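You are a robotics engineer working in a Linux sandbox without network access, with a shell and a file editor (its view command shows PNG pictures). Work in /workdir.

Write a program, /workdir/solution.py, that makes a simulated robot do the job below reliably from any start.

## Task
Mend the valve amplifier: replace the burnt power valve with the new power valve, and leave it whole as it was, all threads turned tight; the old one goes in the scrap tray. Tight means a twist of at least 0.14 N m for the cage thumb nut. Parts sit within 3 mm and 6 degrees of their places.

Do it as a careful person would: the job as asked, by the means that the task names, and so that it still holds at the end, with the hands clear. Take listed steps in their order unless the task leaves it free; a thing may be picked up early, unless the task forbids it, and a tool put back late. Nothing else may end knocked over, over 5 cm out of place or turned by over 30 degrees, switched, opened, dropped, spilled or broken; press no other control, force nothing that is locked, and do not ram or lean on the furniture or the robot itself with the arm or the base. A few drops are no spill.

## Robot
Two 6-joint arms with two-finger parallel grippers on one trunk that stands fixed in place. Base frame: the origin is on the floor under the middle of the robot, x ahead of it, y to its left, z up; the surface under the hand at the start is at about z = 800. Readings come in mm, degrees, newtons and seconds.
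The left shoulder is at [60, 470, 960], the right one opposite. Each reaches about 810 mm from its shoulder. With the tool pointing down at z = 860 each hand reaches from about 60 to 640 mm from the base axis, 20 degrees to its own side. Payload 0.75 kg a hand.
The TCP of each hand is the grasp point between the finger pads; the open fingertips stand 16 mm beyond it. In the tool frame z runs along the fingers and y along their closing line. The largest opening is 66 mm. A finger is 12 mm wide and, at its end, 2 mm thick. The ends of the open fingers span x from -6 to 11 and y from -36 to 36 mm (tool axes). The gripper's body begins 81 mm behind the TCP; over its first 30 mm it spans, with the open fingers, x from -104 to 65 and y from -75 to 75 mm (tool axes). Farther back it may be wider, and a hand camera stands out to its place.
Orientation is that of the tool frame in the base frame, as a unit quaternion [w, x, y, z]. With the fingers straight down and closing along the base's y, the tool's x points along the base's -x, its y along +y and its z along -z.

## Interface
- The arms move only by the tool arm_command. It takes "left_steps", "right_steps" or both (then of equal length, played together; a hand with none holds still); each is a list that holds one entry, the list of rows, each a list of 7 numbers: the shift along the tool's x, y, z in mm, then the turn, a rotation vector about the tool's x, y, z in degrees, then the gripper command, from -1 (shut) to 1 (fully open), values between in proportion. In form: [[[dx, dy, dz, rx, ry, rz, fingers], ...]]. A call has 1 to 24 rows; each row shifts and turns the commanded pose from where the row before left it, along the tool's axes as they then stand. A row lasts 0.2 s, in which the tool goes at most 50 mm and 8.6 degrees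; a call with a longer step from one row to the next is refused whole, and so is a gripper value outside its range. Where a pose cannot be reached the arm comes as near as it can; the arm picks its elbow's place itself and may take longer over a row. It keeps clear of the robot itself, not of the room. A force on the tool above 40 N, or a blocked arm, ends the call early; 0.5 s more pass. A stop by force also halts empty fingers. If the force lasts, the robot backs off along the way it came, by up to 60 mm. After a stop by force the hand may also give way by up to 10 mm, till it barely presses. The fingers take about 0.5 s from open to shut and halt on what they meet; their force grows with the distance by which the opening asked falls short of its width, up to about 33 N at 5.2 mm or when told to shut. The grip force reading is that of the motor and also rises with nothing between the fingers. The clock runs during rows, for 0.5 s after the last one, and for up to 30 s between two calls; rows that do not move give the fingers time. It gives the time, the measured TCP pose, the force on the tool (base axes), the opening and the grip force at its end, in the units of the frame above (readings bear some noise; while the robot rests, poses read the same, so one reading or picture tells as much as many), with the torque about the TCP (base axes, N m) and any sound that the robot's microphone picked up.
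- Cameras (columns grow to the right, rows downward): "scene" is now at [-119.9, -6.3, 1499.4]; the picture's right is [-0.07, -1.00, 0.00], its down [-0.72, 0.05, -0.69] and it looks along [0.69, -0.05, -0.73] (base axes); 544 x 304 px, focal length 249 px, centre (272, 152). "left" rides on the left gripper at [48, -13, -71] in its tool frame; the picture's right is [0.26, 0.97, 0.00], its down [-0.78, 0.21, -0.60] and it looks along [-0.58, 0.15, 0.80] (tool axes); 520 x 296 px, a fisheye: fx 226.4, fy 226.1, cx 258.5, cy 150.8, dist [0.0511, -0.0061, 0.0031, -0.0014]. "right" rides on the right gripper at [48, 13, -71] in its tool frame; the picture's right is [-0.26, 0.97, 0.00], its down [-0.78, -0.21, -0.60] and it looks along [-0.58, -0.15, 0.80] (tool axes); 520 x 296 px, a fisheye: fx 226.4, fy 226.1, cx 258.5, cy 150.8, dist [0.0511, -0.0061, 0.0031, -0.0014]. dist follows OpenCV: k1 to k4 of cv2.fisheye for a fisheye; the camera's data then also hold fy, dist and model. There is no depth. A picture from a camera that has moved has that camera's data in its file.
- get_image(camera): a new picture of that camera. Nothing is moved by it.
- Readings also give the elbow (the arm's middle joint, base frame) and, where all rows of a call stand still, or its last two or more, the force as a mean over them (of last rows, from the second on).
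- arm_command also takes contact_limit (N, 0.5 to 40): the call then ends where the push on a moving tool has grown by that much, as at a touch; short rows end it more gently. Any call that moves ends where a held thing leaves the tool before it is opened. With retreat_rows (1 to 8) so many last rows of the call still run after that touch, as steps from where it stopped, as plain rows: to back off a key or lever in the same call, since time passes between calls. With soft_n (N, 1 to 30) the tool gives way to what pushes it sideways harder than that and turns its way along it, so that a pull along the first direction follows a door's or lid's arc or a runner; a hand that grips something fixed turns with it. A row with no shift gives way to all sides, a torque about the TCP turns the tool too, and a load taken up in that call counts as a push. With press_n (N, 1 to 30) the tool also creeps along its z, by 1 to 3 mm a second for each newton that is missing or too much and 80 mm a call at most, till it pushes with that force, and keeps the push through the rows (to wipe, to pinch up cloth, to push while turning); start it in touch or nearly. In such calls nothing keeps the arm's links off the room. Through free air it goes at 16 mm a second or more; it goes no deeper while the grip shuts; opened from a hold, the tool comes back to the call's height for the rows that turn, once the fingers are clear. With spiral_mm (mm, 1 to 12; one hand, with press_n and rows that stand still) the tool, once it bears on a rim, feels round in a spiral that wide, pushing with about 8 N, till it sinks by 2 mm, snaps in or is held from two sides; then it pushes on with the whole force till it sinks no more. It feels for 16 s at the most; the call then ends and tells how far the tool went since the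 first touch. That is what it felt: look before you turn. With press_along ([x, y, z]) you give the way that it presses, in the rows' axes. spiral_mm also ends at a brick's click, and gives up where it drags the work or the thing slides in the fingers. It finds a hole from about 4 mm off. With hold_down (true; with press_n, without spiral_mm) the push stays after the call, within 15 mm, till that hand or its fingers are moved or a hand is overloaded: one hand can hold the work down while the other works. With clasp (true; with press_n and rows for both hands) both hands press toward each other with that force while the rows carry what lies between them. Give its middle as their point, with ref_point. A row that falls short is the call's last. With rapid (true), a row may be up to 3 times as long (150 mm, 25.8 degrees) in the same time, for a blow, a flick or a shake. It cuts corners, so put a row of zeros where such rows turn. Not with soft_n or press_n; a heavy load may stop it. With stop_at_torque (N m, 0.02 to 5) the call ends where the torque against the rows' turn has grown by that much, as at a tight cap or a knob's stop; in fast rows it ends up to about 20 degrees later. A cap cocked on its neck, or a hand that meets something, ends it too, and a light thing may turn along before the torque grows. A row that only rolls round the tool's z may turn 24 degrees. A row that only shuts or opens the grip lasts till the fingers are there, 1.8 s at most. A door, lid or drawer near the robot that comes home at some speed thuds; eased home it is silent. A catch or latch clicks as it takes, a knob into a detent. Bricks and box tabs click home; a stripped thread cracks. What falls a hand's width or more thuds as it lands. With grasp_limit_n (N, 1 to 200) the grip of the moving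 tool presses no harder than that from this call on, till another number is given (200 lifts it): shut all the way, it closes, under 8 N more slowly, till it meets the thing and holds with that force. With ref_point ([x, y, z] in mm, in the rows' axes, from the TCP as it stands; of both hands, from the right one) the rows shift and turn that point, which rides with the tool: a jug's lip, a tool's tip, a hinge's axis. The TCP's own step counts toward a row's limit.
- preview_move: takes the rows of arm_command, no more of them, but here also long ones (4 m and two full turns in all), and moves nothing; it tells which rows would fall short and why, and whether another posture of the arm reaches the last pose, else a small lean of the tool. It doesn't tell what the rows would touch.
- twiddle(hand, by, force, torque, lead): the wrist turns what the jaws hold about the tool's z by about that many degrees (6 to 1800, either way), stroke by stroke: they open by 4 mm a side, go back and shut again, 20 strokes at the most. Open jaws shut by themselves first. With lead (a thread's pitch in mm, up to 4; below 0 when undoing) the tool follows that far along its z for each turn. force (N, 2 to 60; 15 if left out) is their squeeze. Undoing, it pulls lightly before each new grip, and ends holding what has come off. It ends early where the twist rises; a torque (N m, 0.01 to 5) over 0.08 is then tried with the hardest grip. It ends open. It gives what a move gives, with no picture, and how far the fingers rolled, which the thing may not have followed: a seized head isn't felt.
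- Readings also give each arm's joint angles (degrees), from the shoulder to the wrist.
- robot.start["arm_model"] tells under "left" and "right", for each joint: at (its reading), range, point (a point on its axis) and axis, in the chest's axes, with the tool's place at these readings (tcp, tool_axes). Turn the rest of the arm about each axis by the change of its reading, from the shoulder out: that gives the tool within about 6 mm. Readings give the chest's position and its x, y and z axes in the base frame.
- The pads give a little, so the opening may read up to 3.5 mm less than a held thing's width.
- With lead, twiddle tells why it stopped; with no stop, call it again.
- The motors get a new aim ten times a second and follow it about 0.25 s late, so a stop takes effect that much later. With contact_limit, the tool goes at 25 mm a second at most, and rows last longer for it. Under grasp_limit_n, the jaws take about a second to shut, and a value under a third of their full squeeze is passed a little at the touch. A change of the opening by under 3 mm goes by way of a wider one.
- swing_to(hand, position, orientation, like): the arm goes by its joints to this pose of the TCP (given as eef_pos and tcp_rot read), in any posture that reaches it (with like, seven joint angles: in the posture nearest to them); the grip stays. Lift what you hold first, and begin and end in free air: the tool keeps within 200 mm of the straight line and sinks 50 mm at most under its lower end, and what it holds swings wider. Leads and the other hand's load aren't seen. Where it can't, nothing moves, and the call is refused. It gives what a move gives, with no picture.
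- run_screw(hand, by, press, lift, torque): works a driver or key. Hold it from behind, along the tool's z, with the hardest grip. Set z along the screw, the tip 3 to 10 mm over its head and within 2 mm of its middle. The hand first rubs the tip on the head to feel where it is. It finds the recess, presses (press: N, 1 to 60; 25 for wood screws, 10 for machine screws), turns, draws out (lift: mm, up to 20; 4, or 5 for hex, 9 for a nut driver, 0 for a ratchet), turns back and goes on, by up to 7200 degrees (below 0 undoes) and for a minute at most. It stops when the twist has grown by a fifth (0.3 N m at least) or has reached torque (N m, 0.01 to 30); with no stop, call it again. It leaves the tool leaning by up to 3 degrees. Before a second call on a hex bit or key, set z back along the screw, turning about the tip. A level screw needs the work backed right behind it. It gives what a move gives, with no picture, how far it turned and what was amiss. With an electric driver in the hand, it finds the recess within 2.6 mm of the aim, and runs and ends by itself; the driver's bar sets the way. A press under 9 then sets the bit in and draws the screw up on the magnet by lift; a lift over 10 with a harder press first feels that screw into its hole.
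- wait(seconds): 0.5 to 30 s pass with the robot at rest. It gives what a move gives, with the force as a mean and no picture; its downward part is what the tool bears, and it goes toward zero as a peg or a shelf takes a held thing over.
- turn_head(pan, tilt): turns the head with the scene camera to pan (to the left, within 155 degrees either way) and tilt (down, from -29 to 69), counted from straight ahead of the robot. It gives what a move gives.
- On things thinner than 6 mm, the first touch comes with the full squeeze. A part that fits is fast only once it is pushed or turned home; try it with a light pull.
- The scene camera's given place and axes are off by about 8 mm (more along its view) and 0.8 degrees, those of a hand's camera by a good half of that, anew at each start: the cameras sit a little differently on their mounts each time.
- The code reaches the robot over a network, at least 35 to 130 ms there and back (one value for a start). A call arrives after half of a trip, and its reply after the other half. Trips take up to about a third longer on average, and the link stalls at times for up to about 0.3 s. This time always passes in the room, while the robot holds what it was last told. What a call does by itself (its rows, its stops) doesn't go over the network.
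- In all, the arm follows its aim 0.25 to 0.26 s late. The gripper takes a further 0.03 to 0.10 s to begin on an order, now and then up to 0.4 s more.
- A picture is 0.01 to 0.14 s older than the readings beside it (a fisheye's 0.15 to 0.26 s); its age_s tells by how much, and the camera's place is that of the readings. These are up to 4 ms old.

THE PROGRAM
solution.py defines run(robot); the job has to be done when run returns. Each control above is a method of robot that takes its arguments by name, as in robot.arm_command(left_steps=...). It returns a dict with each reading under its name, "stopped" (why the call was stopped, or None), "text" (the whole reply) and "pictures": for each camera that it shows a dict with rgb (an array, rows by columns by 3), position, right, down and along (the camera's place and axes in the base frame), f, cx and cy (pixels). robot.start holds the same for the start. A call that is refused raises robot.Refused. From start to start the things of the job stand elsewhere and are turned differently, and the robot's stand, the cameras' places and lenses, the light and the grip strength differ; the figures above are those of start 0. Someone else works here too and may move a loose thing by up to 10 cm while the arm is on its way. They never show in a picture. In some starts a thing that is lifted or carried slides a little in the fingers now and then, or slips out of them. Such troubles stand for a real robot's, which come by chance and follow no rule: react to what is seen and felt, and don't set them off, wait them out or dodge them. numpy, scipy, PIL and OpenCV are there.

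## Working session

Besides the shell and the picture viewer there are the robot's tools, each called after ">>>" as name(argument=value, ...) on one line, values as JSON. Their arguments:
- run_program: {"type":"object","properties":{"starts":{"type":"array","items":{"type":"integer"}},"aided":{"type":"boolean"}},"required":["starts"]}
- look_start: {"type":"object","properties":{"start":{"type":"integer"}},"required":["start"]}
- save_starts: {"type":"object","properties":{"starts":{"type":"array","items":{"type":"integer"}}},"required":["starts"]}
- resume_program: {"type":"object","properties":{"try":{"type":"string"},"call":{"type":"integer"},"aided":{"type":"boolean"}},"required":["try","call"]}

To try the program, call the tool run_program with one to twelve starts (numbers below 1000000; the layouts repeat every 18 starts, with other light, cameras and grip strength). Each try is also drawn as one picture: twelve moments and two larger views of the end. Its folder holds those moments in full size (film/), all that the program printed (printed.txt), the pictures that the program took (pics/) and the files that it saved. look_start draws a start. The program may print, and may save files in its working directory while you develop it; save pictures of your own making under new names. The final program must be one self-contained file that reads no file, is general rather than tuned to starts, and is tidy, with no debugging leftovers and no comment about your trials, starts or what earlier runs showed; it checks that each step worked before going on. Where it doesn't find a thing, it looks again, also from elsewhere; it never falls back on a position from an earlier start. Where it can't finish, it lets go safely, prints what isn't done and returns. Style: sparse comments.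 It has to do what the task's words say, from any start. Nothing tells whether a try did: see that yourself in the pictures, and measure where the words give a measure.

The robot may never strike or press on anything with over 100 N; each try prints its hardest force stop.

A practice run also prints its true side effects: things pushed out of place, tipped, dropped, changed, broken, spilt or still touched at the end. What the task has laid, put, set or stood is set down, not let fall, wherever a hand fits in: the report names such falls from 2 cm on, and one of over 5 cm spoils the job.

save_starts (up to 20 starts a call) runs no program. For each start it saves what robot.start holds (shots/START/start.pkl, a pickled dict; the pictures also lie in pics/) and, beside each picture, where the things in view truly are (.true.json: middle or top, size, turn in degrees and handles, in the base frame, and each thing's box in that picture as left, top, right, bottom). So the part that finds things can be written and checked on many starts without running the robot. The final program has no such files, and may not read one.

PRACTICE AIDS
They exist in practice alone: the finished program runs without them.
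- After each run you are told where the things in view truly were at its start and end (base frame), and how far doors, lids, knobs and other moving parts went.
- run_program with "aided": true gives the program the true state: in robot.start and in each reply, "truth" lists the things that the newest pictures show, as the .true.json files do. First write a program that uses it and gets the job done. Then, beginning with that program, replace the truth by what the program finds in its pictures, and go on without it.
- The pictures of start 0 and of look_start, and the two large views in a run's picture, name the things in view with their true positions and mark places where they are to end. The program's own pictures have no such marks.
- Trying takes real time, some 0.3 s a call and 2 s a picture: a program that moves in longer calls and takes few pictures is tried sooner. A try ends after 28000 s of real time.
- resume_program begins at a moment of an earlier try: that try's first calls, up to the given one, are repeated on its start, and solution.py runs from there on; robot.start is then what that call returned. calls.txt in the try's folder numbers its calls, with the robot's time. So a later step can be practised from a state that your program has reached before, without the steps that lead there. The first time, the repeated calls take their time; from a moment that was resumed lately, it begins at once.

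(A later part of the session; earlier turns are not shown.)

```bash
cd /workdir; cat src/h_job.py
```

```text
def turned(T, turns=VALVE.turns[::2], cost=0.0):
    return [(T @ spin(turn), cost) for turn in turns]


def coloured(view, points, colour):
    """For each point, how much it shows the colour."""
    return likeness(sample(view.tone, view.project(points)[:, None])[:, 0] - view.cast, *np.float32(COLOURS[colour]))


class Job(Hands):
    def __init__(self, robot):
        super().__init__(robot)
        self.cage = Thing("cage", CAGE, pose(EZ * DECK))
        # A nut is taken so turned that the hand's camera and motor keep clear of the cage.
        self.nuts = [Thing("thumb nut", NUT, pose((0, y, FOOT), rot(EZ, -90 * np.sign(y)))) for y in STUDS]
        self.valves = [Thing("power valve", VALVE, pose((0, y, SEAT))) for y in SOCKETS]
        self.tray, self.new = Thing("scrap tray", TRAY), Thing("new valve", VALVE)
        self.things += [self.cage, self.tray, self.new] + self.nuts + self.valves
        self.old = None

    def steps(self):
        return ([("find the amplifier", self.locate), ("find the scrap tray", partial(self.find, self.tray)),
                 ("find the new valve", partial(self.find, self.new))] +
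                [("take a thumb nut off", partial(self.unscrew, nut)) for nut in self.nuts] +
                [("lift the cage off", self.park_cage), ("tell which valve is burnt", self.tell_valves),
                 ("put the burnt valve in the tray", self.scrap), ("fit the new valve", self.fit_valve),
                 ("put the cage back", self.fit_cage)] +
                [("screw a thumb nut on tight", partial(self.screw, nut)) for nut in self.nuts])

    def locate(self):
        for arm in self.arms:
            for roll in (0, 40, -40, 80):
                arm.swing(arm.home + roll * np.eye(6)[5])
                if arm.learn_fingers(arm.picture()):
                    break
            else:
                raise Lost(f"the {arm.side} camera doesn't show the fingers")
        for pan, tilt in ((5, 50), (25, 55), (-20, 55), (0, 40), (0, 62)):
            self.robot.turn_head(pan=pan, tilt=tilt)
            T = find_board(View(self.robot.get_image(camera="scene")["pictures"]["scene"]))
            if T is not None:
                break
        else:
            raise Lost("the amplifier is not in sight")
        for arm in self.arms:
            arm.nominal_stand = inv(T)
        for arm in self.arms:
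            self.calibrate(arm)

    def spots(self, thing):
        """A base and the goals on it where a thing can wait, with a good gap to the other loose things."""
        if thing.shape is NUT:
            spots = [(pose((x, 0, DECK - FOOT)) @ thing.home, cost) for x, cost in ((36, 0), (58, 0.5), (-30, 1))]
            return self.amp, [goal for T, cost in spots for goal in turned(T, (0, 20, -20), cost)]
        if thing.shape is CAGE:
            places = [(5, y, BOARD) for y in (180, 205)] + [(0, y, BENCH) for y in (-340, -390, -440)]
            spots, turns = [(pose(p, rot(EZ, yaw)), 0) for p in places for yaw in (90, -90)], [0]
        else:
            places = [(x, y, BOARD) for x in (-45, 50) for y in (-215, 200)] + [(x, y, BENCH) for x in (-45, 50) for y in (-335, -420)]
            spots = [(pose(p, rot(EZ, 180 + yaw)) @ VALVE.rests[1], abs(yaw) / 60) for p in places for yaw in range(-90, 91, 30)]
            turns = VALVE.turns[::2]
        loose = Obstacles([HOLDER] + self.hulls(thing, self.board))
        gaps = [loose.distance(apply(T, thing.shell)).min() for T, _ in spots]
        return self.board, [goal for (T, cost), gap in zip(spots, gaps) if gap > 15 for goal in turned(T, turns, cost + 30 / gap)]

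    def set_aside(self, thing):
        """Puts a held thing in a free spot; if need be just as it is held."""
        base, goals = self.spots(thing)
        held = pose(R=(inv(base.T) @ thing.arm.tool @ thing.held)[:3, :3])
        as_held = [(pose(T[:3, 3]) @ held, cost) for T, cost in goals]
        as_held = [(raised(T, -self.height(thing, base.T @ T)), cost) for T, cost in as_held]
        self.leave(thing, self.put(thing, base, goals) or self.put(thing, base, as_held) or self.let_down(thing))

    def leave(self, thing, arm):
        self.withdraw(arm)
        self.check(thing, self.look(arm))

    def fetch(self, thing):
        """Sets aside a thing that lies awkwardly. A valve that no grip reaches is first rolled, best toward the robot."""
        ways = []
        if abs(thing.T[2, 2]) < 0.7:
            across = unit(np.cross(thing.T[:3, 2], EZ))
            ways = sorted([across, -across] * 6, key=lambda way: way[0])
        while not (plan := self.plan(thing, *self.spots(thing), thing.shape.grips + thing.shape.spares)):
            while ways and not self.roll(thing, ways[0]):
                ways = [way for way in ways if way @ ways[0] < 0]
            if not ways:
                thing.astray = True
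                raise Trouble(f"the {thing.name} is out of reach")
            ways.pop(0)
        self.pick(thing, plan)

    def move(self, thing, base, goals, entry=0.0):
        """Takes a thing to one of the goals. Where one grip won't do, sets it aside for another."""
        if base.astray:
            self.find(base)
        if thing.astray:
            self.find(thing)
        if thing.arm is None and (plan := self.plan(thing, base, goals, thing.shape.grips)):
            self.pick(thing, plan)
        if thing.arm is None:
            self.fetch(thing)
        elif arm := self.put(thing, base, goals, entry):
            return arm
        self.set_aside(thing)
        raise Trouble(f"the {thing.name} needs another grip")

    def rise(self, nut):
        """How high a nut stands over the cage's foot; None if it is not on its stud."""
        if nut.astray:
            self.find(nut)
        return None if nut.arm else self.over_home(nut, nut.T)

    def centre_on(self, nut, arm, expected):
        """Measures a nut's rise, and sets the fingers round it."""
        view = self.look(arm)
        T = raised(self.amp.T @ nut.home, expected)
        found = fit([(view, self.scenery(view, nut))], NUT.solids, T, T[:3, 3], spread((0.5, 0.5, 3), 0.03), (6, 4, 3, 2.5))
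        if found.share < 0.35:
            nut.astray = True
            raise Trouble("the thumb nut is not on its stud")
        nut.T = found.T
        arm.move(nut.T @ NUT.grips[0][0], 5, 0.7)
        return nut.T[2, 3] - FOOT

    def strokes(self, arm, way, count, pinch=17.0):
        """Turns a nut by strokes as long as the cage allows. A slight pinch slips once the nut bears."""
        loose, tight = 27 / 33 - 1, pinch / 33 - 1
        turns = [-15.5] + [-15.5, -15.2, 0, 15.2, 15.5, 15.3, 0, -15.3] * count + [0] * 4
        turns[-6:-4] = 7.7, 0.1
        jaws = [loose] + ([loose] + [tight] * 4 + [loose] * 3) * count + [loose] * 4
        arm.send([arm.command @ spin(way * turn) for turn in turns], jaws, grasp_limit_n=200)

    def comes_off(self, nut, arm):
        arm.grip(0)
        start = arm.tool
        for height in (3, 6, 9):
            arm.lean_on(raised(start, height))
            if arm.force[2] < -6:
                arm.lean_on(start)
                arm.grip(27)
                return False
            if arm.tool[2, 3] > start[2, 3] + 3:
                break
        nut.T = arm.tool @ inv(start) @ nut.T
        self.close(nut, arm)
        return True

    def reach_stud(self, nut):
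        grip, obstacles = NUT.grips[0][0], self.obstacles(nut)
        nut.T = raised(self.amp.T @ nut.home, self.rise(nut))
        costs = [self.effort(arm, nut.T @ grip, NUT, obstacles, 0.4) + 0.2 * (not arm.out) for arm in self.arms]
        if min(costs) == np.inf:
            raise Lost("a thumb nut is out of reach")
        arm = self.arms[int(np.argmin(costs))]
        self.reach(nut, arm, grip, 0.4)
        return arm

    def unscrew(self, nut):
        if self.rise(nut) is not None:
            arm = self.reach_stud(nut)
            before, rise = -np.inf, self.centre_on(nut, arm, self.rise(nut))
            for _ in range(20):
                if (rise > 4.7 or 3.5 < rise < before + 0.2) and self.comes_off(nut, arm):
                    break
                count = int(np.clip((5.3 - rise) / RISE, 4, 15))
                self.strokes(arm, -1, count)
                before, rise = rise, self.centre_on(nut, arm, min(rise + RISE * count, 5.3))
            else:
                raise Trouble("the thumb nut does not come off")
        self.leave(nut, self.move(nut, *self.spots(nut)))

    def screw(self, nut):
        arm = self.move(nut, self.amp, [(raised(nut.home, 4.4), 0)]) if self.rise(nut) is None else self.reach_stud(nut)
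        rise = self.centre_on(nut, arm, nut.T[2, 3] - FOOT)
        for _ in range(20):
            if rise < 1.8 and self.tighten(arm):
                self.centre_on(nut, arm, 0)
                return self.withdraw(arm)
            count = int(np.clip((rise - 0.5) / RISE, 5, 15))
            self.strokes(arm, 1, count, 17 if rise > 2 else 18.5)
            rise = self.centre_on(nut, arm, max(rise - RISE * count, 0))
        raise Trouble("the thumb nut does not get tight")

    def tighten(self, arm):
        """Strokes with the full grip, till the twist is well over what is asked, also less what stays when let go."""
        middle, twist = arm.command, 0.0
        for needed in (0.25, 0.25, 0.22, 0.2):
            arm.send([middle @ spin(-12)] * 2)
            arm.grip(0)
            for turn in range(-8, 13, 4):
                arm.send([middle @ spin(turn)] * 2)
                twist = arm.torque[2]
                if twist > 0.28:
                    break
            arm.grip(27)
            twist -= max(arm.torque[2], 0)
            if not 0.08 < twist < needed:
                break
        arm.send([middle] * 2)
        return twist >= needed

    def park_cage(self):
        self.leave(self.cage, self.move(self.cage, *self.spots(self.cage)))

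    def tell_valves(self):
        """A burnt valve has a white top."""
        seen = []
        for _ in range(4):
            view = self.peek(apply(self.amp.T, EZ * (SEAT + 60)), 200, seen)
            seen.append(view.T[:3, 2])
            white = [coloured(view, apply(valve.T, ring(5, 76)), "white").mean() for valve in self.valves]
            if abs(white[0] - white[1]) > 0.4:
                self.old = self.valves[int(np.argmax(white))]
                self.old.name, self.old.shape = "burnt valve", BURNT
                return
        raise Lost("neither valve looks burnt")

    def tray_is_filled(self):
        view = self.peek(apply(self.tray.T, self.tray.centre), 220, but=self.tray)
        self.check(self.tray, view)
        points = apply(self.tray.T, list(itertools.product(range(-48, 49, 4), range(-32, 33, 4), [14])))
        rays = view.rays(view.project(points))
        seen = view.shows(view.project(points)) & np.isinf([s.hit(view.T[:3, 3], rays) for s in view.hand]).all(0)
        return (seen & (coloured(view, points, "smoke") > 0.5)).sum() > 30

    def scrap(self):
        lying = [pose(EZ * 4, rot(EZ, yaw + end)) @ VALVE.rests[1] for yaw in (0, 20, -20) for end in (0, 180)]
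        if self.tray.astray:
            self.find(self.tray)
        if self.old.arm or not self.tray_is_filled() or self.over_home(self.old, self.old.T) is not None:
            self.withdraw(self.move(self.old, self.tray, [goal for T in lying for goal in turned(T)]))
            if not self.tray_is_filled():
                self.old.astray = True
                raise Trouble("the burnt valve is not in the tray")

    def fit_valve(self):
        self.new.home = self.old.home
        self.leave(self.new, self.move(self.new, self.amp, turned(self.new.home), 11))

    def fit_cage(self):
        self.leave(self.cage, self.move(self.cage, self.amp, [(self.cage.home, 0)], 9.2))

    def recover(self):
        """Takes stock of the hands after a trouble, and draws them clear."""
        for arm in self.arms:
            if arm.out:
                arm.settle()
                for thing in self.things:
                    if thing.arm is arm and abs(arm.opening - thing.shape.width) > 4:
                        T = arm.tool @ thing.held
                        thing.T, thing.arm, thing.astray = raised(T, -self.height(thing, T)), None, True
                self.withdraw(arm)

    def attempt(self, step):
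        for left in reversed(range(10)):
            try:
                if left < 9:
                    self.recover()
                return step()
            except (Trouble, self.robot.Refused) as trouble:
                if not left:
                    raise Lost(trouble)
                print(f"Trying again, as {trouble}.")

    def finish(self):
        self.recover()
        for thing in self.things:
            if thing.arm:
                self.set_aside(thing)
        for arm in self.arms:
            self.park(arm)


def run(robot):
    job = Job(robot)
    steps = job.steps() + [("draw the hands clear", job.finish)]
    while steps:
        try:
            job.attempt(steps[0][1])
            steps.pop(0)
        except Lost as reason:
            print(f"Giving up, as {reason}. Not done: {'; '.join(name for name, _ in steps)}.")
            steps = steps[1:][-1:]
```

```bash
cd /workdir; cat src/g_hands.py
```

```text
class Hands(Bench):
    """Picks things up and puts them down. A goal is a pose on a base, with a cost."""

    def effort(self, arm, T, shape, obstacles, least, near=None, off=backed):
        """How awkward a pose of the tool is; infinite if it, or the way to it, is out of reach or blocked."""
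        if T[2, 2] > 0.2:
            return np.inf
        postures = []
        for P in (T, off(T, 20), off(T, 40), raised(T, shape.rise)):
            postures.append(arm.joints(P, postures[0] if postures else None))
            if arm.kin.margin(postures[-1]) < least:
                return np.inf
        rooms = []
        for q in postures:
            rooms.append(obstacles.room(arm, q, shape.opening))
            if rooms[-1] < least:
                return np.inf
        way = 0 if near is None else np.abs(postures[0] - near).max() / 500
        return 4 / min(map(arm.kin.margin, postures)) + 1 / min(rooms) + way

    def best_goal(self, thing, arm, grip, base, goals, obstacles, least, near):
        best = np.inf, None
        for T, cost in sorted(goals, key=lambda goal: goal[1]):
            if cost + 0.3 < best[0]:
                cost += self.effort(arm, base @ T @ grip, thing.shape, obstacles, least, near)
                if cost < best[0]:
                    best = cost, T
        return best

    def plan(self, thing, base, goals, grips):
        """The arm, the grip and the thing's turn that best suit both taking it and giving it to one of the goals."""
        shape, obstacles = thing.shape, self.obstacles(thing)
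        for least in (1.0, 0.45):
            best, lowest = None, np.inf
            for (grip, cost), arm in itertools.product(sorted(grips, key=lambda g: g[1]), self.arms):
                cost += 0.2 * (not arm.out)
                if cost + 0.8 > lowest:
                    continue
                takes = [thing.T @ spin(turn) @ grip for turn in shape.turns]
                costs = [cost + self.effort(arm, T, shape, obstacles, least) + sum(apart(T, other)[1] < 25 for other in thing.tried) for T in takes]
                take = takes[int(np.argmin(costs))]
                if min(costs) < lowest:
                    total = min(costs) + self.best_goal(thing, arm, grip, base.T, goals, obstacles, least, arm.joints(take))[0]
                    if total < lowest:
                        best, lowest = (arm, grip, take @ inv(grip), least), total
            if best:
                return best

    def check(self, thing, view, mm=3.0):
        """Follows a small move of a resting thing; after a larger one it is astray."""
        shape, others, centre = thing.shape, self.scenery(view, thing), apply(thing.T, thing.centre)
        scenes, loose = thing.scenes[-2:] + [(view, others)], self.over_home(thing, thing.T) is None
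        T = refine(scenes, shape, thing.T, mm if loose else 0.4, 0.4).T
        found = fit(scenes[-1:], shape.solids, T, centre, spread(0.03, 0.01), (2.5,))
        round_about = len(shape.turns) > 2 and T[2, 2] > 0.7
        moves = lattice((18, 18, 0, 0, 0, 0 if round_about else 12), (1.5, 1.5, 1, 1, 1, 3))
        moved = refine(scenes[-1:], shape, best_move(view, placed(shape.solids, thing.T), others, moves, centre)[0] @ thing.T, 2, 0.4)
        if moved.share > found.share + 0.15:
            found, scenes = moved, scenes[-1:]
        least = 0.45 if loose and (found.share < 0.36 or found.count < 10) else 0.2
        if match(view, shape, found.T, others) < least or np.linalg.norm(apply(found.T, thing.centre) - centre) > 8:
            thing.astray = True
            raise Trouble(f"the {thing.name} is not where it was")
        thing.T, thing.scenes = found.T, scenes

    def check_held(self, thing):
        """Looks at how the thing sits between the fingers, and follows a clear slide of it."""
        arm = thing.arm
        view = self.look(arm)
        if abs(arm.opening - thing.shape.width) > 4:
            raise Trouble(f"the {thing.name} has slipped from the fingers")
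        T, R, pads = arm.tool @ thing.held, arm.tool[:3, :3], apply(arm.tool, (PAD, 0, 8))
        scenes, solids = [(view, self.scenery(view, thing))], thing.shape.solids
        found = fit(scenes, solids, T, pads, spread(0.2, (0.1, 0.3, 0.1), R), (3, 2.5))
        start = best_move(view, placed(solids, T), scenes[0][1], lattice((8, 0, 8, 0, 16, 0), (1, 1, 1, 1, 1, 1), R), pads)[0] @ T
        slid = fit(scenes, solids, T, pads, spread((3, 0.3, 3), (0.3, 5, 0.3), R), (5, 4, 3, 2.5), start)
        if slid.share > max(0.4, found.share + 0.15):
            found = slid
        if found.share > 0.35:
            thing.held = inv(arm.tool) @ found.T
        return view

    def reach(self, thing, arm, grip, least):
        """Brings the open fingers round the thing, looking at it on the way."""
        for _ in range(4):
            planned = thing.T
            self.bring(arm, self.clear_of(arm, thing.T @ grip), thing.shape.opening)
            self.check(thing, self.look(arm))
            if self.effort(arm, thing.T @ grip, thing.shape, self.obstacles(thing), least - 0.15) == np.inf:
                raise Trouble(f"the {thing.name} has moved")
            if (np.array(apart(planned, thing.T)) < (5, 8)).all():
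                break
        thing.tried.append(thing.T @ grip)
        arm.move(self.clear_of(arm, thing.T @ grip), within=1.5)
        arm.move(backed(thing.T @ grip, 6), 8, 1.2)
        self.check(thing, self.look(arm), 1.5)
        arm.move(thing.T @ grip, 8, 0.7)

    def close(self, thing, arm):
        arm.grip(0, grasp_limit_n=thing.shape.force)
        if abs(arm.opening - thing.shape.width) > 4:
            arm.grip(thing.shape.opening)
            raise Trouble(f"the fingers did not get a proper hold of the {thing.name}")
        thing.held = inv(arm.tool) @ thing.T
        thing.held[1, 3] -= apply(thing.held, EZ * (inv(thing.held)[2, 3]))[1]
        thing.T, thing.arm, thing.scenes, thing.tried = None, arm, [], []

    def pick(self, thing, plan):
        arm, grip, thing.T, least = plan
        self.reach(thing, arm, grip, least)
        self.close(thing, arm)
        start = arm.tool
        for height in (12, 18, 24, 30):
            arm.lean_on(raised(start, height), 3)
            if arm.tool[2, 3] > start[2, 3] + 3:
                return
        arm.lean_on(start)
        self.release(thing, start @ thing.held)
        raise Trouble(f"the {thing.name} does not come free")

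    def roll(self, valve, way):
        """Rolls a lying valve a little way under a fingertip, if there is room for that."""
        obstacles, options = self.obstacles(valve), []
        if obstacles.distance(apply(valve.T, valve.shell) + 12 * way + 3 * EZ).min() < -3:
            return False
        corners, top = np.vstack([s.points for s in fingers(VALVE.opening)]), apply(valve.T, EZ * 52) + EZ * VALVE.width / 2
        for arm, yaw, tilt, roll in itertools.product(self.arms, range(0, 360, 10), (0, 20, 35, 45, 55, 60), range(0, 360, 10)):
            R = rot(EZ, yaw) @ rot(EY, tilt) @ rot(EZ, roll) @ DOWN
            T = pose(top - min(corners @ R.T, key=lambda corner: corner[2]), R)
            cost = sum(self.effort(arm, pose(mm * way) @ T, VALVE, obstacles, 0.7, off=raised) for mm in (-7, 20))
            options.append((cost, arm, pose(-7 * way) @ T))
        cost, arm, T = min(options, key=lambda option: option[0])
        if cost == np.inf:
            return False
        self.bring(arm, self.clear_of(arm, T, raised), VALVE.opening)
        arm.move(raised(T, 5), 8, 0.8)
        valve.T, valve.astray = pose(12 * way) @ valve.T, True
        for mm, height in ((0, -5), (12, -5), (24, -5), (24, 15)):
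            arm.lean_on(pose(mm * way + height * EZ) @ T, 2)
        self.withdraw(arm, raised)
        self.find(valve)
        return True

    def release(self, thing, T):
        arm, thing.T, thing.arm = thing.arm, T, None
        arm.grip(thing.shape.opening)
        return arm

    def lower(self, thing, goal, height):
        """Lets the thing down till it bears; returns how high over the goal that was."""
        arm = thing.arm
        for h in np.arange(height - 4, -8, -2.0):
            arm.lean_on(raised(goal, h) @ inv(thing.held))
            left = (arm.tool @ thing.held)[2, 3] - goal[2, 3]
            if arm.force[2] > 5.5 and left > h + 0.5:
                break
        return left

    def height(self, thing, T):
        return apply(T, thing.shell)[:, 2].min() - self.level(T[:3, 3])

    def let_down(self, thing):
        """Sets a thing down on whatever is under it."""
        T = thing.arm.tool @ thing.held
        height = self.height(thing, T)
        return self.release(thing, raised(T, self.lower(thing, raised(T, -height), height) - height))

    def goes_in(self, thing, goal, entry):
        """Lowers a thing onto its studs or into its socket. A valve is home only once it has snapped."""
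        arm = thing.arm
        arm.heard = ""
        left = self.lower(thing, goal, entry + 4)
        if thing.shape is CAGE:
            return left < 2.5
        for depth in (5, 9, 13, 17):
            if left < 7 and "snap" not in arm.heard and arm.force[2] < 18:
                arm.lean_on(raised(goal, -depth) @ inv(thing.held))
        return "snap" in arm.heard

    def hop(self, arm, T):
        """Brings a nut over T low and in short steps, so that it can't fall far. Where that won't do, lifts it clear."""
        obstacles, load, top = self.obstacles(), self.load(arm), max(arm.tool[2, 3] + 6, T[2, 3] + 11)
        A, B = (raised(P, top - P[2, 3]) for P in (arm.tool, T))
        mm, degrees = apart(A, B)
        way = [blend(A, B, t) for t in np.linspace(0, 1, int(mm / 7) + 2)]
        free = (arm.kin.margin(q) > 0 and obstacles.room(arm, q, arm.opening, load) > 0.6 for q in map(arm.joints, way))
        if mm > 80 or degrees > 30 or not all(free):
            self.withdraw(arm)
            return False
        for P in way:
            arm.move(P, 8, 1.5)
        return True

    def put(self, thing, base, goals, entry=0.0):
        """Sets the held thing down, or so many mm deep into its place; where it catches, tries a little to the side."""
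        arm, obstacles = thing.arm, self.obstacles()
        if thing.shape is not NUT:
            self.withdraw(arm)
        self.check_held(thing)
        for lift in (0,) if entry else (0, 4, 8):
            goal = self.best_goal(thing, arm, inv(thing.held), pose(EZ * lift) @ base.T, goals, obstacles, 0.4, arm.q)[1]
            if goal is not None:
                break
        else:
            return None
        T = raised(base.T @ goal, lift) @ inv(thing.held)
        if thing.shape is not NUT or not self.hop(arm, T):
            self.bring(arm, self.clear_of(arm, T))
        view = self.check_held(thing)
        if base not in (self.board, self.amp):
            self.check(base, view)
        across = unit(arm.tool[:3, 1] * (1, 1, 0))
        for x, y in OFFSETS if entry else OFFSETS[:1]:
            aim = lambda height: pose(x * np.cross(across, EZ) + y * across + height * EZ) @ base.T @ goal
            arm.move(aim(entry + lift + 6) @ inv(thing.held), 8, 1.0)
            self.check_held(thing)
            arm.move(aim(entry + lift + 4) @ inv(thing.held), 4, 0.5 if entry else 1.0)
            if self.goes_in(thing, aim(0), entry) if entry else self.lower(thing, aim(0), lift + 4) < lift + 9:
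                return self.release(thing, base.T @ goal)
        raise Trouble(f"the {thing.name} does not go into its place")
```

```bash
cd /workdir; cat src/a_base.py src/b_cam.py src/d_things.py
```

```text
import copy
import itertools
from collections import namedtuple
from functools import partial

import cv2
import numpy as np
from scipy.linalg import block_diag
from scipy.spatial import ConvexHull
from scipy.spatial.transform import Rotation

SIDES = ("left", "right")
DOWN = np.diag([-1.0, 1.0, -1.0])
EY, EZ = np.eye(3)[1:]


def unit(v):
    return np.asarray(v, float) / np.linalg.norm(v)


def rot(axis, degrees):
    return Rotation.from_rotvec(unit(axis) * np.radians(degrees)).as_matrix()


def exp(w):
    return cv2.Rodrigues(np.asarray(w, float))[0]


def log(R):
    return Rotation.from_matrix(R).as_rotvec()


def angle(R):
    return np.degrees(np.linalg.norm(log(R)))


def pose(p=(0, 0, 0), R=None):
    T = np.eye(4)
    T[:3, 3] = p
    if R is not None:
        T[:3, :3] = R
    return T


def spin(degrees, axis=EZ):
    return pose(R=rot(axis, degrees))


def raised(T, mm):
    return pose(EZ * mm) @ T


def backed(T, mm):
    return T @ pose(EZ * -mm)


def inv(T):
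    return pose(-T[:3, :3].T @ T[:3, 3], T[:3, :3].T)


def apply(T, points):
    return np.asarray(points, float) @ T[:3, :3].T + T[:3, 3]


def blend(A, B, t):
    return pose(A[:3, 3] + t * (B[:3, 3] - A[:3, 3]), A[:3, :3] @ exp(t * log(A[:3, :3].T @ B[:3, :3])))


def wrap(a):
    return (np.asarray(a) + 180.0) % 360.0 - 180.0


class Kinematics:
    """A yaw joint, two pitch joints and a ball wrist; angles in degrees."""

    UPPER, OFFSET, FORE, TOOL = 300.0, 60.0, 300.0, 199.7

    def __init__(self, model, chest):
        used = [0, 1, 3, 4, 5, 6]
        self.shoulder = np.array(model["point"][1]) + chest
        self.sign = np.sign(model["axis"][0][2])
        self.low, self.high = np.array(model["range"])[used].T

    def frames(self, q):
        s = self.sign
        R1 = exp(EZ * np.radians(s * q[0]))
        R2 = R1 @ exp(EY * np.radians(q[1]))
        R3 = R2 @ exp(EY * np.radians(q[2]))
        R4 = R3 @ exp(EZ * np.radians(s * q[3]))
        R5 = R4 @ exp(EY * np.radians(q[4]))
        R6 = R5 @ exp(EZ * np.radians(s * q[5]))
        elbow = self.shoulder + R2 @ [self.OFFSET, 0, self.UPPER]
        wrist = elbow + R3[:, 2] * self.FORE
        points = np.array([self.shoulder, self.shoulder, elbow, wrist, wrist, wrist])
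        axes = np.array([s * EZ, R1[:, 1], R1[:, 1], s * R3[:, 2], R4[:, 1], s * R5[:, 2]])
        return pose(wrist + R6[:, 2] * self.TOOL, R6), points, axes

    def forward(self, q):
        return self.frames(q)[0]

    def jacobian(self, q):
        T, points, axes = self.frames(q)
        return np.vstack([np.cross(axes, T[:3, 3] - points).T, axes.T])

    def inverse(self, T, near=None):
        """The joint angles for T, in the wrist posture of near; None if out of reach."""
        s = self.sign
        w = T[:3, 3] - T[:3, 2] * self.TOOL - self.shoulder
        upper, d = np.hypot(self.UPPER, self.OFFSET), np.linalg.norm(w)
        c = (d * d - upper ** 2 - self.FORE ** 2) / (2 * upper * self.FORE)
        if abs(c) >= 1:
            return None
        bend, skew = np.arccos(c), np.arctan2(self.OFFSET, self.UPPER)
        yaw = np.arctan2(w[1], w[0])
        pitch = np.arctan2(np.hypot(w[0], w[1]), w[2]) - np.arctan2(self.FORE * np.sin(bend), upper + self.FORE * c) - skew
        M = (exp(EZ * yaw) @ exp(EY * (pitch + bend + skew))).T @ T[:3, :3]
        a, b, c = np.degrees([np.arctan2(M[1, 2], M[0, 2]), np.arccos(np.clip(M[2, 2], -1, 1)), np.arctan2(M[2, 1], -M[2, 0])])
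        first = np.degrees([s * yaw, pitch, bend + skew])
        q, flipped = np.r_[first, s * a, b, s * c], np.r_[first, wrap(s * a + 180), -b, wrap(s * c + 180)]
        if near is None:
            return q
        for option in (q, flipped):
            option[3:] = near[3:] + wrap(option[3:] - near[3:])
        return min((q, flipped), key=lambda option: np.abs(option - near)[3:].sum())

    def margin(self, q):
        """Degrees left to the nearest joint limit or stretched posture."""
        if q is None:
            return -99.0
        return min((q - self.low).min(), (self.high - q).min(), q[2] - 24, abs(q[4]) - 8)


class View:
    """A picture with its lens; T is the camera's pose (x right, y down, z along)."""

    def __init__(self, picture):
        self.rgb = picture["rgb"].astype(np.float32)
        self.f = np.array([picture["f"], picture.get("fy", picture["f"])])
        self.c = np.array([picture["cx"], picture["cy"]])
        self.dist = np.array(picture["dist"]) if picture.get("model") == "fisheye" else None
        axes = np.array([picture["right"], picture["down"], picture["along"]]).T
        self.T = pose(picture["position"], Rotation.from_matrix(axes).as_matrix())
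        self.size = np.array(self.rgb.shape[1::-1])
        self.smooth = cv2.GaussianBlur(self.rgb, (0, 0), 0.7)
        self.light = cv2.GaussianBlur((self.rgb / 255) ** 2.2, (0, 0), 0.6)
        self.tone = tones(self.smooth)
        wood = wood_tone(self.rgb)
        self.cast = np.float32((4.9, 0, 0) if wood is None else wood - (0, 0.3, -0.4))

    def shows(self, pixels):
        inside = ((pixels > 2) & (pixels < self.size - 3)).all(-1)
        return inside if self.dist is None else inside & (((pixels - self.c) ** 2).sum(-1) < (1.1 * self.f[0]) ** 2)

    def bend(self, theta):
        t = theta * theta
        k = self.dist
        return theta * (1 + t * (k[0] + t * (k[1] + t * (k[2] + t * k[3]))))

    def lens(self, P):
        if self.dist is None:
            return P[..., :2] / np.maximum(P[..., 2:], 1e-6) * self.f + self.c
        r = np.hypot(P[..., 0], P[..., 1]) + 1e-9
        theta = np.arctan2(r, P[..., 2])
        scale = (self.bend(np.minimum(theta, 1.4)) + np.maximum(theta - 1.4, 0)) / r
        return P[..., :2] * scale[..., None] * self.f + self.c

    def project(self, points):
        return self.lens(apply(inv(self.T), points))

    def rays(self, pixels):
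        m = (np.asarray(pixels, float) - self.c) / self.f
        r = np.linalg.norm(m, axis=-1, keepdims=True) + 1e-9
        if self.dist is None:
            theta = np.arctan(r)
        else:
            grid = np.linspace(0, 1.45, 400)
            theta = np.interp(r, self.bend(grid), grid)
        return np.concatenate([m / r * np.sin(theta), np.cos(theta)], -1) @ self.T[:3, :3].T

    def on_plane(self, pixels, z):
        d = self.rays(pixels)
        return self.T[:3, 3] + d * ((z - self.T[2, 3]) / np.minimum(d[..., 2:], -1e-3))


# Sizes in mm. The bench's frame has its origin on the floor under the cage, and its y along the row of valves.
BENCH, BOARD, DECK, FOOT, SEAT = 800.0, 808.3, 852.7, 856.7, 855.5
STUDS, SOCKETS = (-88.0, 88.0), (-27.0, 27.0)
TIP, PAD = 16.4, 3.3
RISE = 0.06
SEARCH = [(x, y, BOARD) for x, y in ((-10, -220), (160, -180), (-90, -60), (-80, 90), (0, 200), (170, 0), (170, 160), (30, -380))]
OFFSETS = [(0, 0), (0, 0), (1.7, 0), (-1.7, 0), (0, 1.5), (0, -1.5), (3.4, 0), (-3.4, 0), (2, 2), (-2, -2), (2, -2), (-2, 2)]

GROUND = [box((-105, 115), (-270, 270), (BENCH, BOARD), "wood", weight=0),
          box((-130, 500), (-700, 700), (BENCH - 20, BENCH), weight=0)]
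MAT = box((-70.3, 105.3), (-125.2, 125.2), (BOARD, BOARD + 0.5), "blue")
HOLDER = box((38, 82), (-182, -138), (BOARD, 825), "wood", weight=0)
# The leaning leaflet, the punch, and the odds and ends behind the board.
KEEP_OUT = [Solid([(x, y, z) for x, z in ((-102, BENCH), (110, BENCH), (110, 1068), (78, 1068)) for y in (288, 740)], None)]
KEEP_OUT += [box(x, y, (BENCH, top)) for x, y, top in (
    ((135, 325), (-378, -282), 806), ((150, 262), (-377, -283), 841), ((110, 320), (-350, -310), 892),
    ((130, 380), (258, 460), 816), ((149, 241), (106, 194), 832), ((159, 231), (-27, 47), 815), ((163, 187), (-141, -69), 813),
    ((233, 257), (-117, -93), 851), ((250, 500), (-55, 250), 880), ((165, 350), (-507, -425), 842))]
# The robot's own platform and the arms' bases, in the base frame.
BODY = [box((-300, 184), (-620, 620), (700, 843))] + [drum(r, (800, z), None, 60, y, n=8) for r, z in ((115, 915), (75, 1000)) for y in (-470, 470)]
CHASSIS = [box((-45.9, 86), (-104.7, 104.7), (812.7, DECK), "cream", 2.7), box((-46.7, -45.7), (-99.9, 99.9), (814.7, 848), "dark"),
           box((46, 82.2), (3.9, 52.2), (DECK, 898.9), "dark", 6.8), box((46, 82.2), (-52.2, -3.9), (DECK, 898.9), "dark", 6.8)]
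FITTINGS = [drum(17, (850, SEAT + 11.3), "cream", 0, y, n=12) for y in SOCKETS] + [drum(2, (850, 862), None, 0, y, n=4) for y in STUDS]


def fingers(opening):
    solids = []
    for s in (-1, 1):
        def side(points):
            return (np.array(points, float) + (0, opening / 2, 0)) * (1, s, 1)
        blade = [(x, y, TIP) for x in (-1.6, 8.2) for y in (0, 1.6)] + [(x, y, -53.1) for x in (-26.4, 22.7) for y in (6.8, 29.7)]
        knuckle = np.vstack([ring(9.7, y, 17.6, -49.8, 32) for y in (6.8, 25.5)])[:, [0, 2, 1]]
        slide = [(x, y, z) for x, z in ((25.3, -80), (25.3, -53), (-24, -44), (-24, -80)) for y in (5.8, 27.5)]
        solids += [Solid(side(blade), "dark"), Solid(side(knuckle), "dark", weight=0.5), Solid(side(slide), "dark", weight=0)]
    return solids


JAWS = shell(fingers(20)[::3] + fingers(20)[2::3], 8)
# The right hand's rail, body, motor, wrist and camera; the left hand is its mirror image.
PALM = shell([box((-19, 24), (-76, 76), (-96, -71)), box((-40, 14), (-20, 20), (-132, -84)), box((-104, -40), (-26, 26), (-135, -88)),
              drum(42, (-200, -131), n=8), Solid([(x, y, z) for x, z in ((24, -86), (50, -92), (66, -81), (55, -67), (24, -76)) for y in (0, 25)], None)], 12)

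# solids: what shows, the most telling first. hulls: the room that it takes. rests: how it can lie on a flat surface.
# turns: the turns about its z that leave it the same. grips: poses of the tool on it, each with a cost.
# width, opening and force: of the fingers that take it. rise: how far it must go up to come free.
# spares: poorer grips, which will do to shift it but not to fit it.
Shape = namedtuple("Shape", "solids hulls rests turns grips width opening force rise spares", defaults=[[], 0, 0, 0, 0, []])


def grip_at(z, lean, roll=0, depth=0, x=0):
    """The tool leaning over a thing's axis, with the camera lowered for a positive lean."""
    return spin(roll) @ pose((x, 0, z), rot(EY, -lean) @ DOWN) @ pose((-PAD, 0, -depth))


def frames():
    bars = []
    for z, s in itertools.product(((0, 6), (88.1, 93.9)), (-1, 1)):
        bars += [box(sorted((s * 26, s * 23)), (-52, 52), z, "dark"), box((-26, 26), sorted((s * 52, s * 49)), z, "dark")]
    return bars


AMPLIFIER = Shape(CHASSIS, CHASSIS + FITTINGS, [pose(EZ * -BOARD)], [0])
FEET = [box((-11, 11), y, (0, 3.9), "dark") for y in ((-100, -51), (51, 100))]
CAGE = Shape(frames() + FEET, [box((-25.8, 25.8), (-51.8, 51.8), (0, 93.9), "shade")] + FEET, [pose()], [0],
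             [(grip_at(84, lean, roll), abs(lean + 8) / 30) for lean in (-30, -15, 0, 15, 30) for roll in (-90, 90)], 51.1, 66, 200, 95,
             [(grip_at(84, lean, roll, x=-x * np.sign(lean)), abs(lean) / 30 + x / 20)
              for lean in (-60, -45, -30, -15, 15, 30, 45, 60) for roll in (-90, 90) for x in (0, 15, 30)])
NUT = Shape([drum(10.7, (4.1, 14.2), "brass")], [drum(11, (0, 14.2), "brass", n=12)], [pose()], range(0, 360, 15),
            [(pose(EZ * 21.6, DOWN), 0)], 20.6, 33, 200, 25)
VALVE = Shape([drum(14.8, (11.6, 29.4), "red"), drum(3.4, (0.5, 11.6), "dark", n=12), drum(11.3, (34.5, 35), "grey", weight=0.5),
               drum(7, (35, 62), "steel", weight=0.2, n=12), dome(12.6, (62, 79.5), "grey", 0.2)],
              [drum(15, (11, 30), n=12), drum(13.4, (30, 79), n=8), drum(3.6, (0, 11), n=6)],
              [pose(), pose((0, 0, 14.3), rot(EY, 92)) @ pose((0, 0, -39.5))], np.arange(0, 360, 7.5),
              [(grip_at(z, lean, depth=depth), abs(lean - 45) / 60 + abs(z - 50) / 25 + (depth - 6) / 12)
               for z in (42, 50, 60) for depth in (6, 11) for lean in range(-140, 141, 10)], 25.9, 35, 20, 35,
              [(grip_at(z, lean, depth=depth), depth / 8) for z in (42, 50, 60) for depth in (15, 18) for lean in range(-140, 141, 5)])
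BURNT = VALVE._replace(solids=[drum(14.8, (11.6, 29.4), "maroon"), VALVE.solids[1], drum(12.8, (29.4, 65.7), "smoke", weight=0.3),
                               dome(13.6, (65.7, 80.2), "grey", 0.5)])
TRAY = Shape([box((-60, 60), (-45, 45), (0, 25), "red", 3)],
             [box((-60, 60), (-45, 45), (0, 4), "red")] + [box(x, (-45, 45), (0, 25), "red") for x in ((-60, -55), (55, 60))] +
             [box((-60, 60), y, (0, 25), "red") for y in ((-45, -40), (40, 45))], [pose()], [0, 180])
WHOLE = [MAT] + CHASSIS + placed(CAGE.hulls, pose(EZ * DECK)) + [s.at(pose((0, y, FOOT))) for y in STUDS for s in NUT.solids]


def find_board(view):
    """Where the board with the whole amplifier stands before the robot, or None."""
    moves, trials = lattice((50, 50, 0, 0, 0, 10), (10, 10, 1, 1, 1, 5)), []
    for x, y, yaw in itertools.product(range(300, 601, 100), range(-300, 301, 100), (-25, 0, 25)):
        T = pose((x, y, 0), rot(EZ, yaw))
        move, score = best_move(view, placed(WHOLE, T), [], moves, T[:3, 3], 2.0, 5.0)
        trials.append((score, move @ T))
    found = [fit([(view, [])], WHOLE, T, apply(T, EZ * DECK), spread((8, 8, 1), (0.3, 0.3, 5)), (4, 3, 2.5))
             for _, T in sorted(trials, key=lambda trial: -trial[0])[:5]]
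    best = max(found, key=lambda f: f.count)
    return best.T if best.count > 30 and best.share > 0.45 else None


def patches(view, key, others):
    """The area and the middle of each patch of a solid's colour that no known solid accounts for."""
    mask = (likeness(view.tone - view.cast, *np.float32(COLOURS[key.colour])) > 0.5).astype(np.uint8)
    pixels = np.argwhere(mask)[:, ::-1]
    rays = view.rays(pixels)
    for solid in others:
        if solid.colour == key.colour:
            mask[tuple(pixels[np.isfinite(solid.hit(view.T[:3, 3], rays))].T[::-1])] = 0
    _, _, stats, middles = cv2.connectedComponentsWithStats(mask)
    return zip(stats[1:, 4], middles[1:])


def sightings(view, shape, others, level):
    """Where the shape may rest in a view, starting from the patches of its main colour."""
    key, eye = shape.solids[0], view.T[:3, 3]
    centre, size = key.points.mean(0), np.ptp(key.points, axis=0).max() + 2 * key.radius
    for area, pixel in patches(view, key, others):
        trials = []
        for rest in shape.rests:
            rest = pose(-apply(rest, centre) * (1, 1, 0)) @ rest
            height = apply(rest, centre)[2]
            point = next(p for z in (DECK, BOARD, BENCH) if level(p := view.on_plane(pixel, z + height)) >= z)
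            grain = np.linalg.norm(point - eye) / view.f[0]
            if not 0.06 < area * (grain / size) ** 2 < 1.6 or area < 12 or grain > 4.5 or not -140 < point[0] < 330:
                continue
            upright = len(shape.turns) > 2 and abs(rest[2, 2]) > 0.99
            step = max(2 * grain, size / 20)
            moves = lattice((0.3 * size, 0.3 * size, 0, 0, 0, 0 if upright else 7), (step, step, 1, 1, 1, 7))
            for yaw in [0] if upright else range(0, 180 if shape is TRAY else 360, 20):
                T = pose(point - EZ * height, rot(EZ, yaw)) @ rest
                move, score = best_move(view, placed(shape.solids, T), others, moves, point, 2.5, max(3, size / grain / 12))
                trials.append((score, move @ T))
        for score, T in sorted(trials, key=lambda trial: -trial[0])[:4]:
            if score > 0.15:
                yield refine([(view, others)], shape, T).T


def cage_sightings(view, others, level):
    """Where the cage may stand near the middle of a view. Its thin bars are first merged into one dark block."""
    middle, block, trials = view.on_plane(view.c, DECK), copy.copy(view), []
    gap = int(16 * view.f[0] / np.linalg.norm(middle - view.T[:3, 3])) + 1
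    block.tone = tones(cv2.morphologyEx(view.smooth, cv2.MORPH_OPEN, np.ones((gap, gap))))
    coarse = lattice((25, 25, 0, 0, 0, 0), (5,) * 6)
    for x, y, yaw in itertools.product(range(-100, 101, 50), range(-100, 101, 50), range(0, 180, 12)):
        point = middle + (x, y, 0)
        T = pose((*point[:2], level(point)), rot(EZ, yaw))
        move, score = best_move(block, placed(CAGE.hulls, T), others, coarse, point, 4.0)
        trials.append((score, move @ T))
    for _, T in sorted(trials, key=lambda trial: -trial[0])[:5]:
        T, fine = raised(T, level(T[:3, 3]) - T[2, 3]), lattice((8, 50, 0, 0, 0, 8), (2,) * 6, T[:3, :3])
        yield refine([(view, others)], CAGE, best_move(view, placed(CAGE.solids, T), others, fine, T[:3, 3], 1.5)[0] @ T, 2).T


def match(view, shape, T, others):
    """How well a view shows a shape at T, from 0 to 1. The cage has no faces to show, only its frames and its outline."""
    if shape is not CAGE:
        return resemblance(view, placed(shape.solids, T), others)
    bars, outline = (fit([(view, others)], solids, T, T[:3, 3], spread(0.03, 0.01), (2.5,))
                     for solids in (CAGE.solids, [Solid(CAGE.hulls[0].points, "dark")] + FEET))
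    return (bars.share + outline.share) / 2 * min(bars.count / 80, 1)


def refine(scenes, shape, T, mm=4.0, height=3.0):
    """Fits a resting thing. Only a lying one can be out of level."""
    if abs(T[2, 2]) < 0.7:
        prior = spread((mm, mm, height), (1.6 * height, 1.6 * height, 2 * mm))
        axis = np.r_[0, 0, 0, T[:3, 2]]
        flat = np.eye(6) - 0.99 * np.outer(axis, axis)
        prior = flat @ prior @ flat
    else:
        prior = spread((mm, mm, 0.1), (0.03, 0.03, 0.03 if len(shape.turns) > 2 else 1.5 * mm))
    return fit(scenes, shape.solids, T, apply(T, shape.solids[0].points.mean(0)), prior, (6, 4, 3, 2.5))
```

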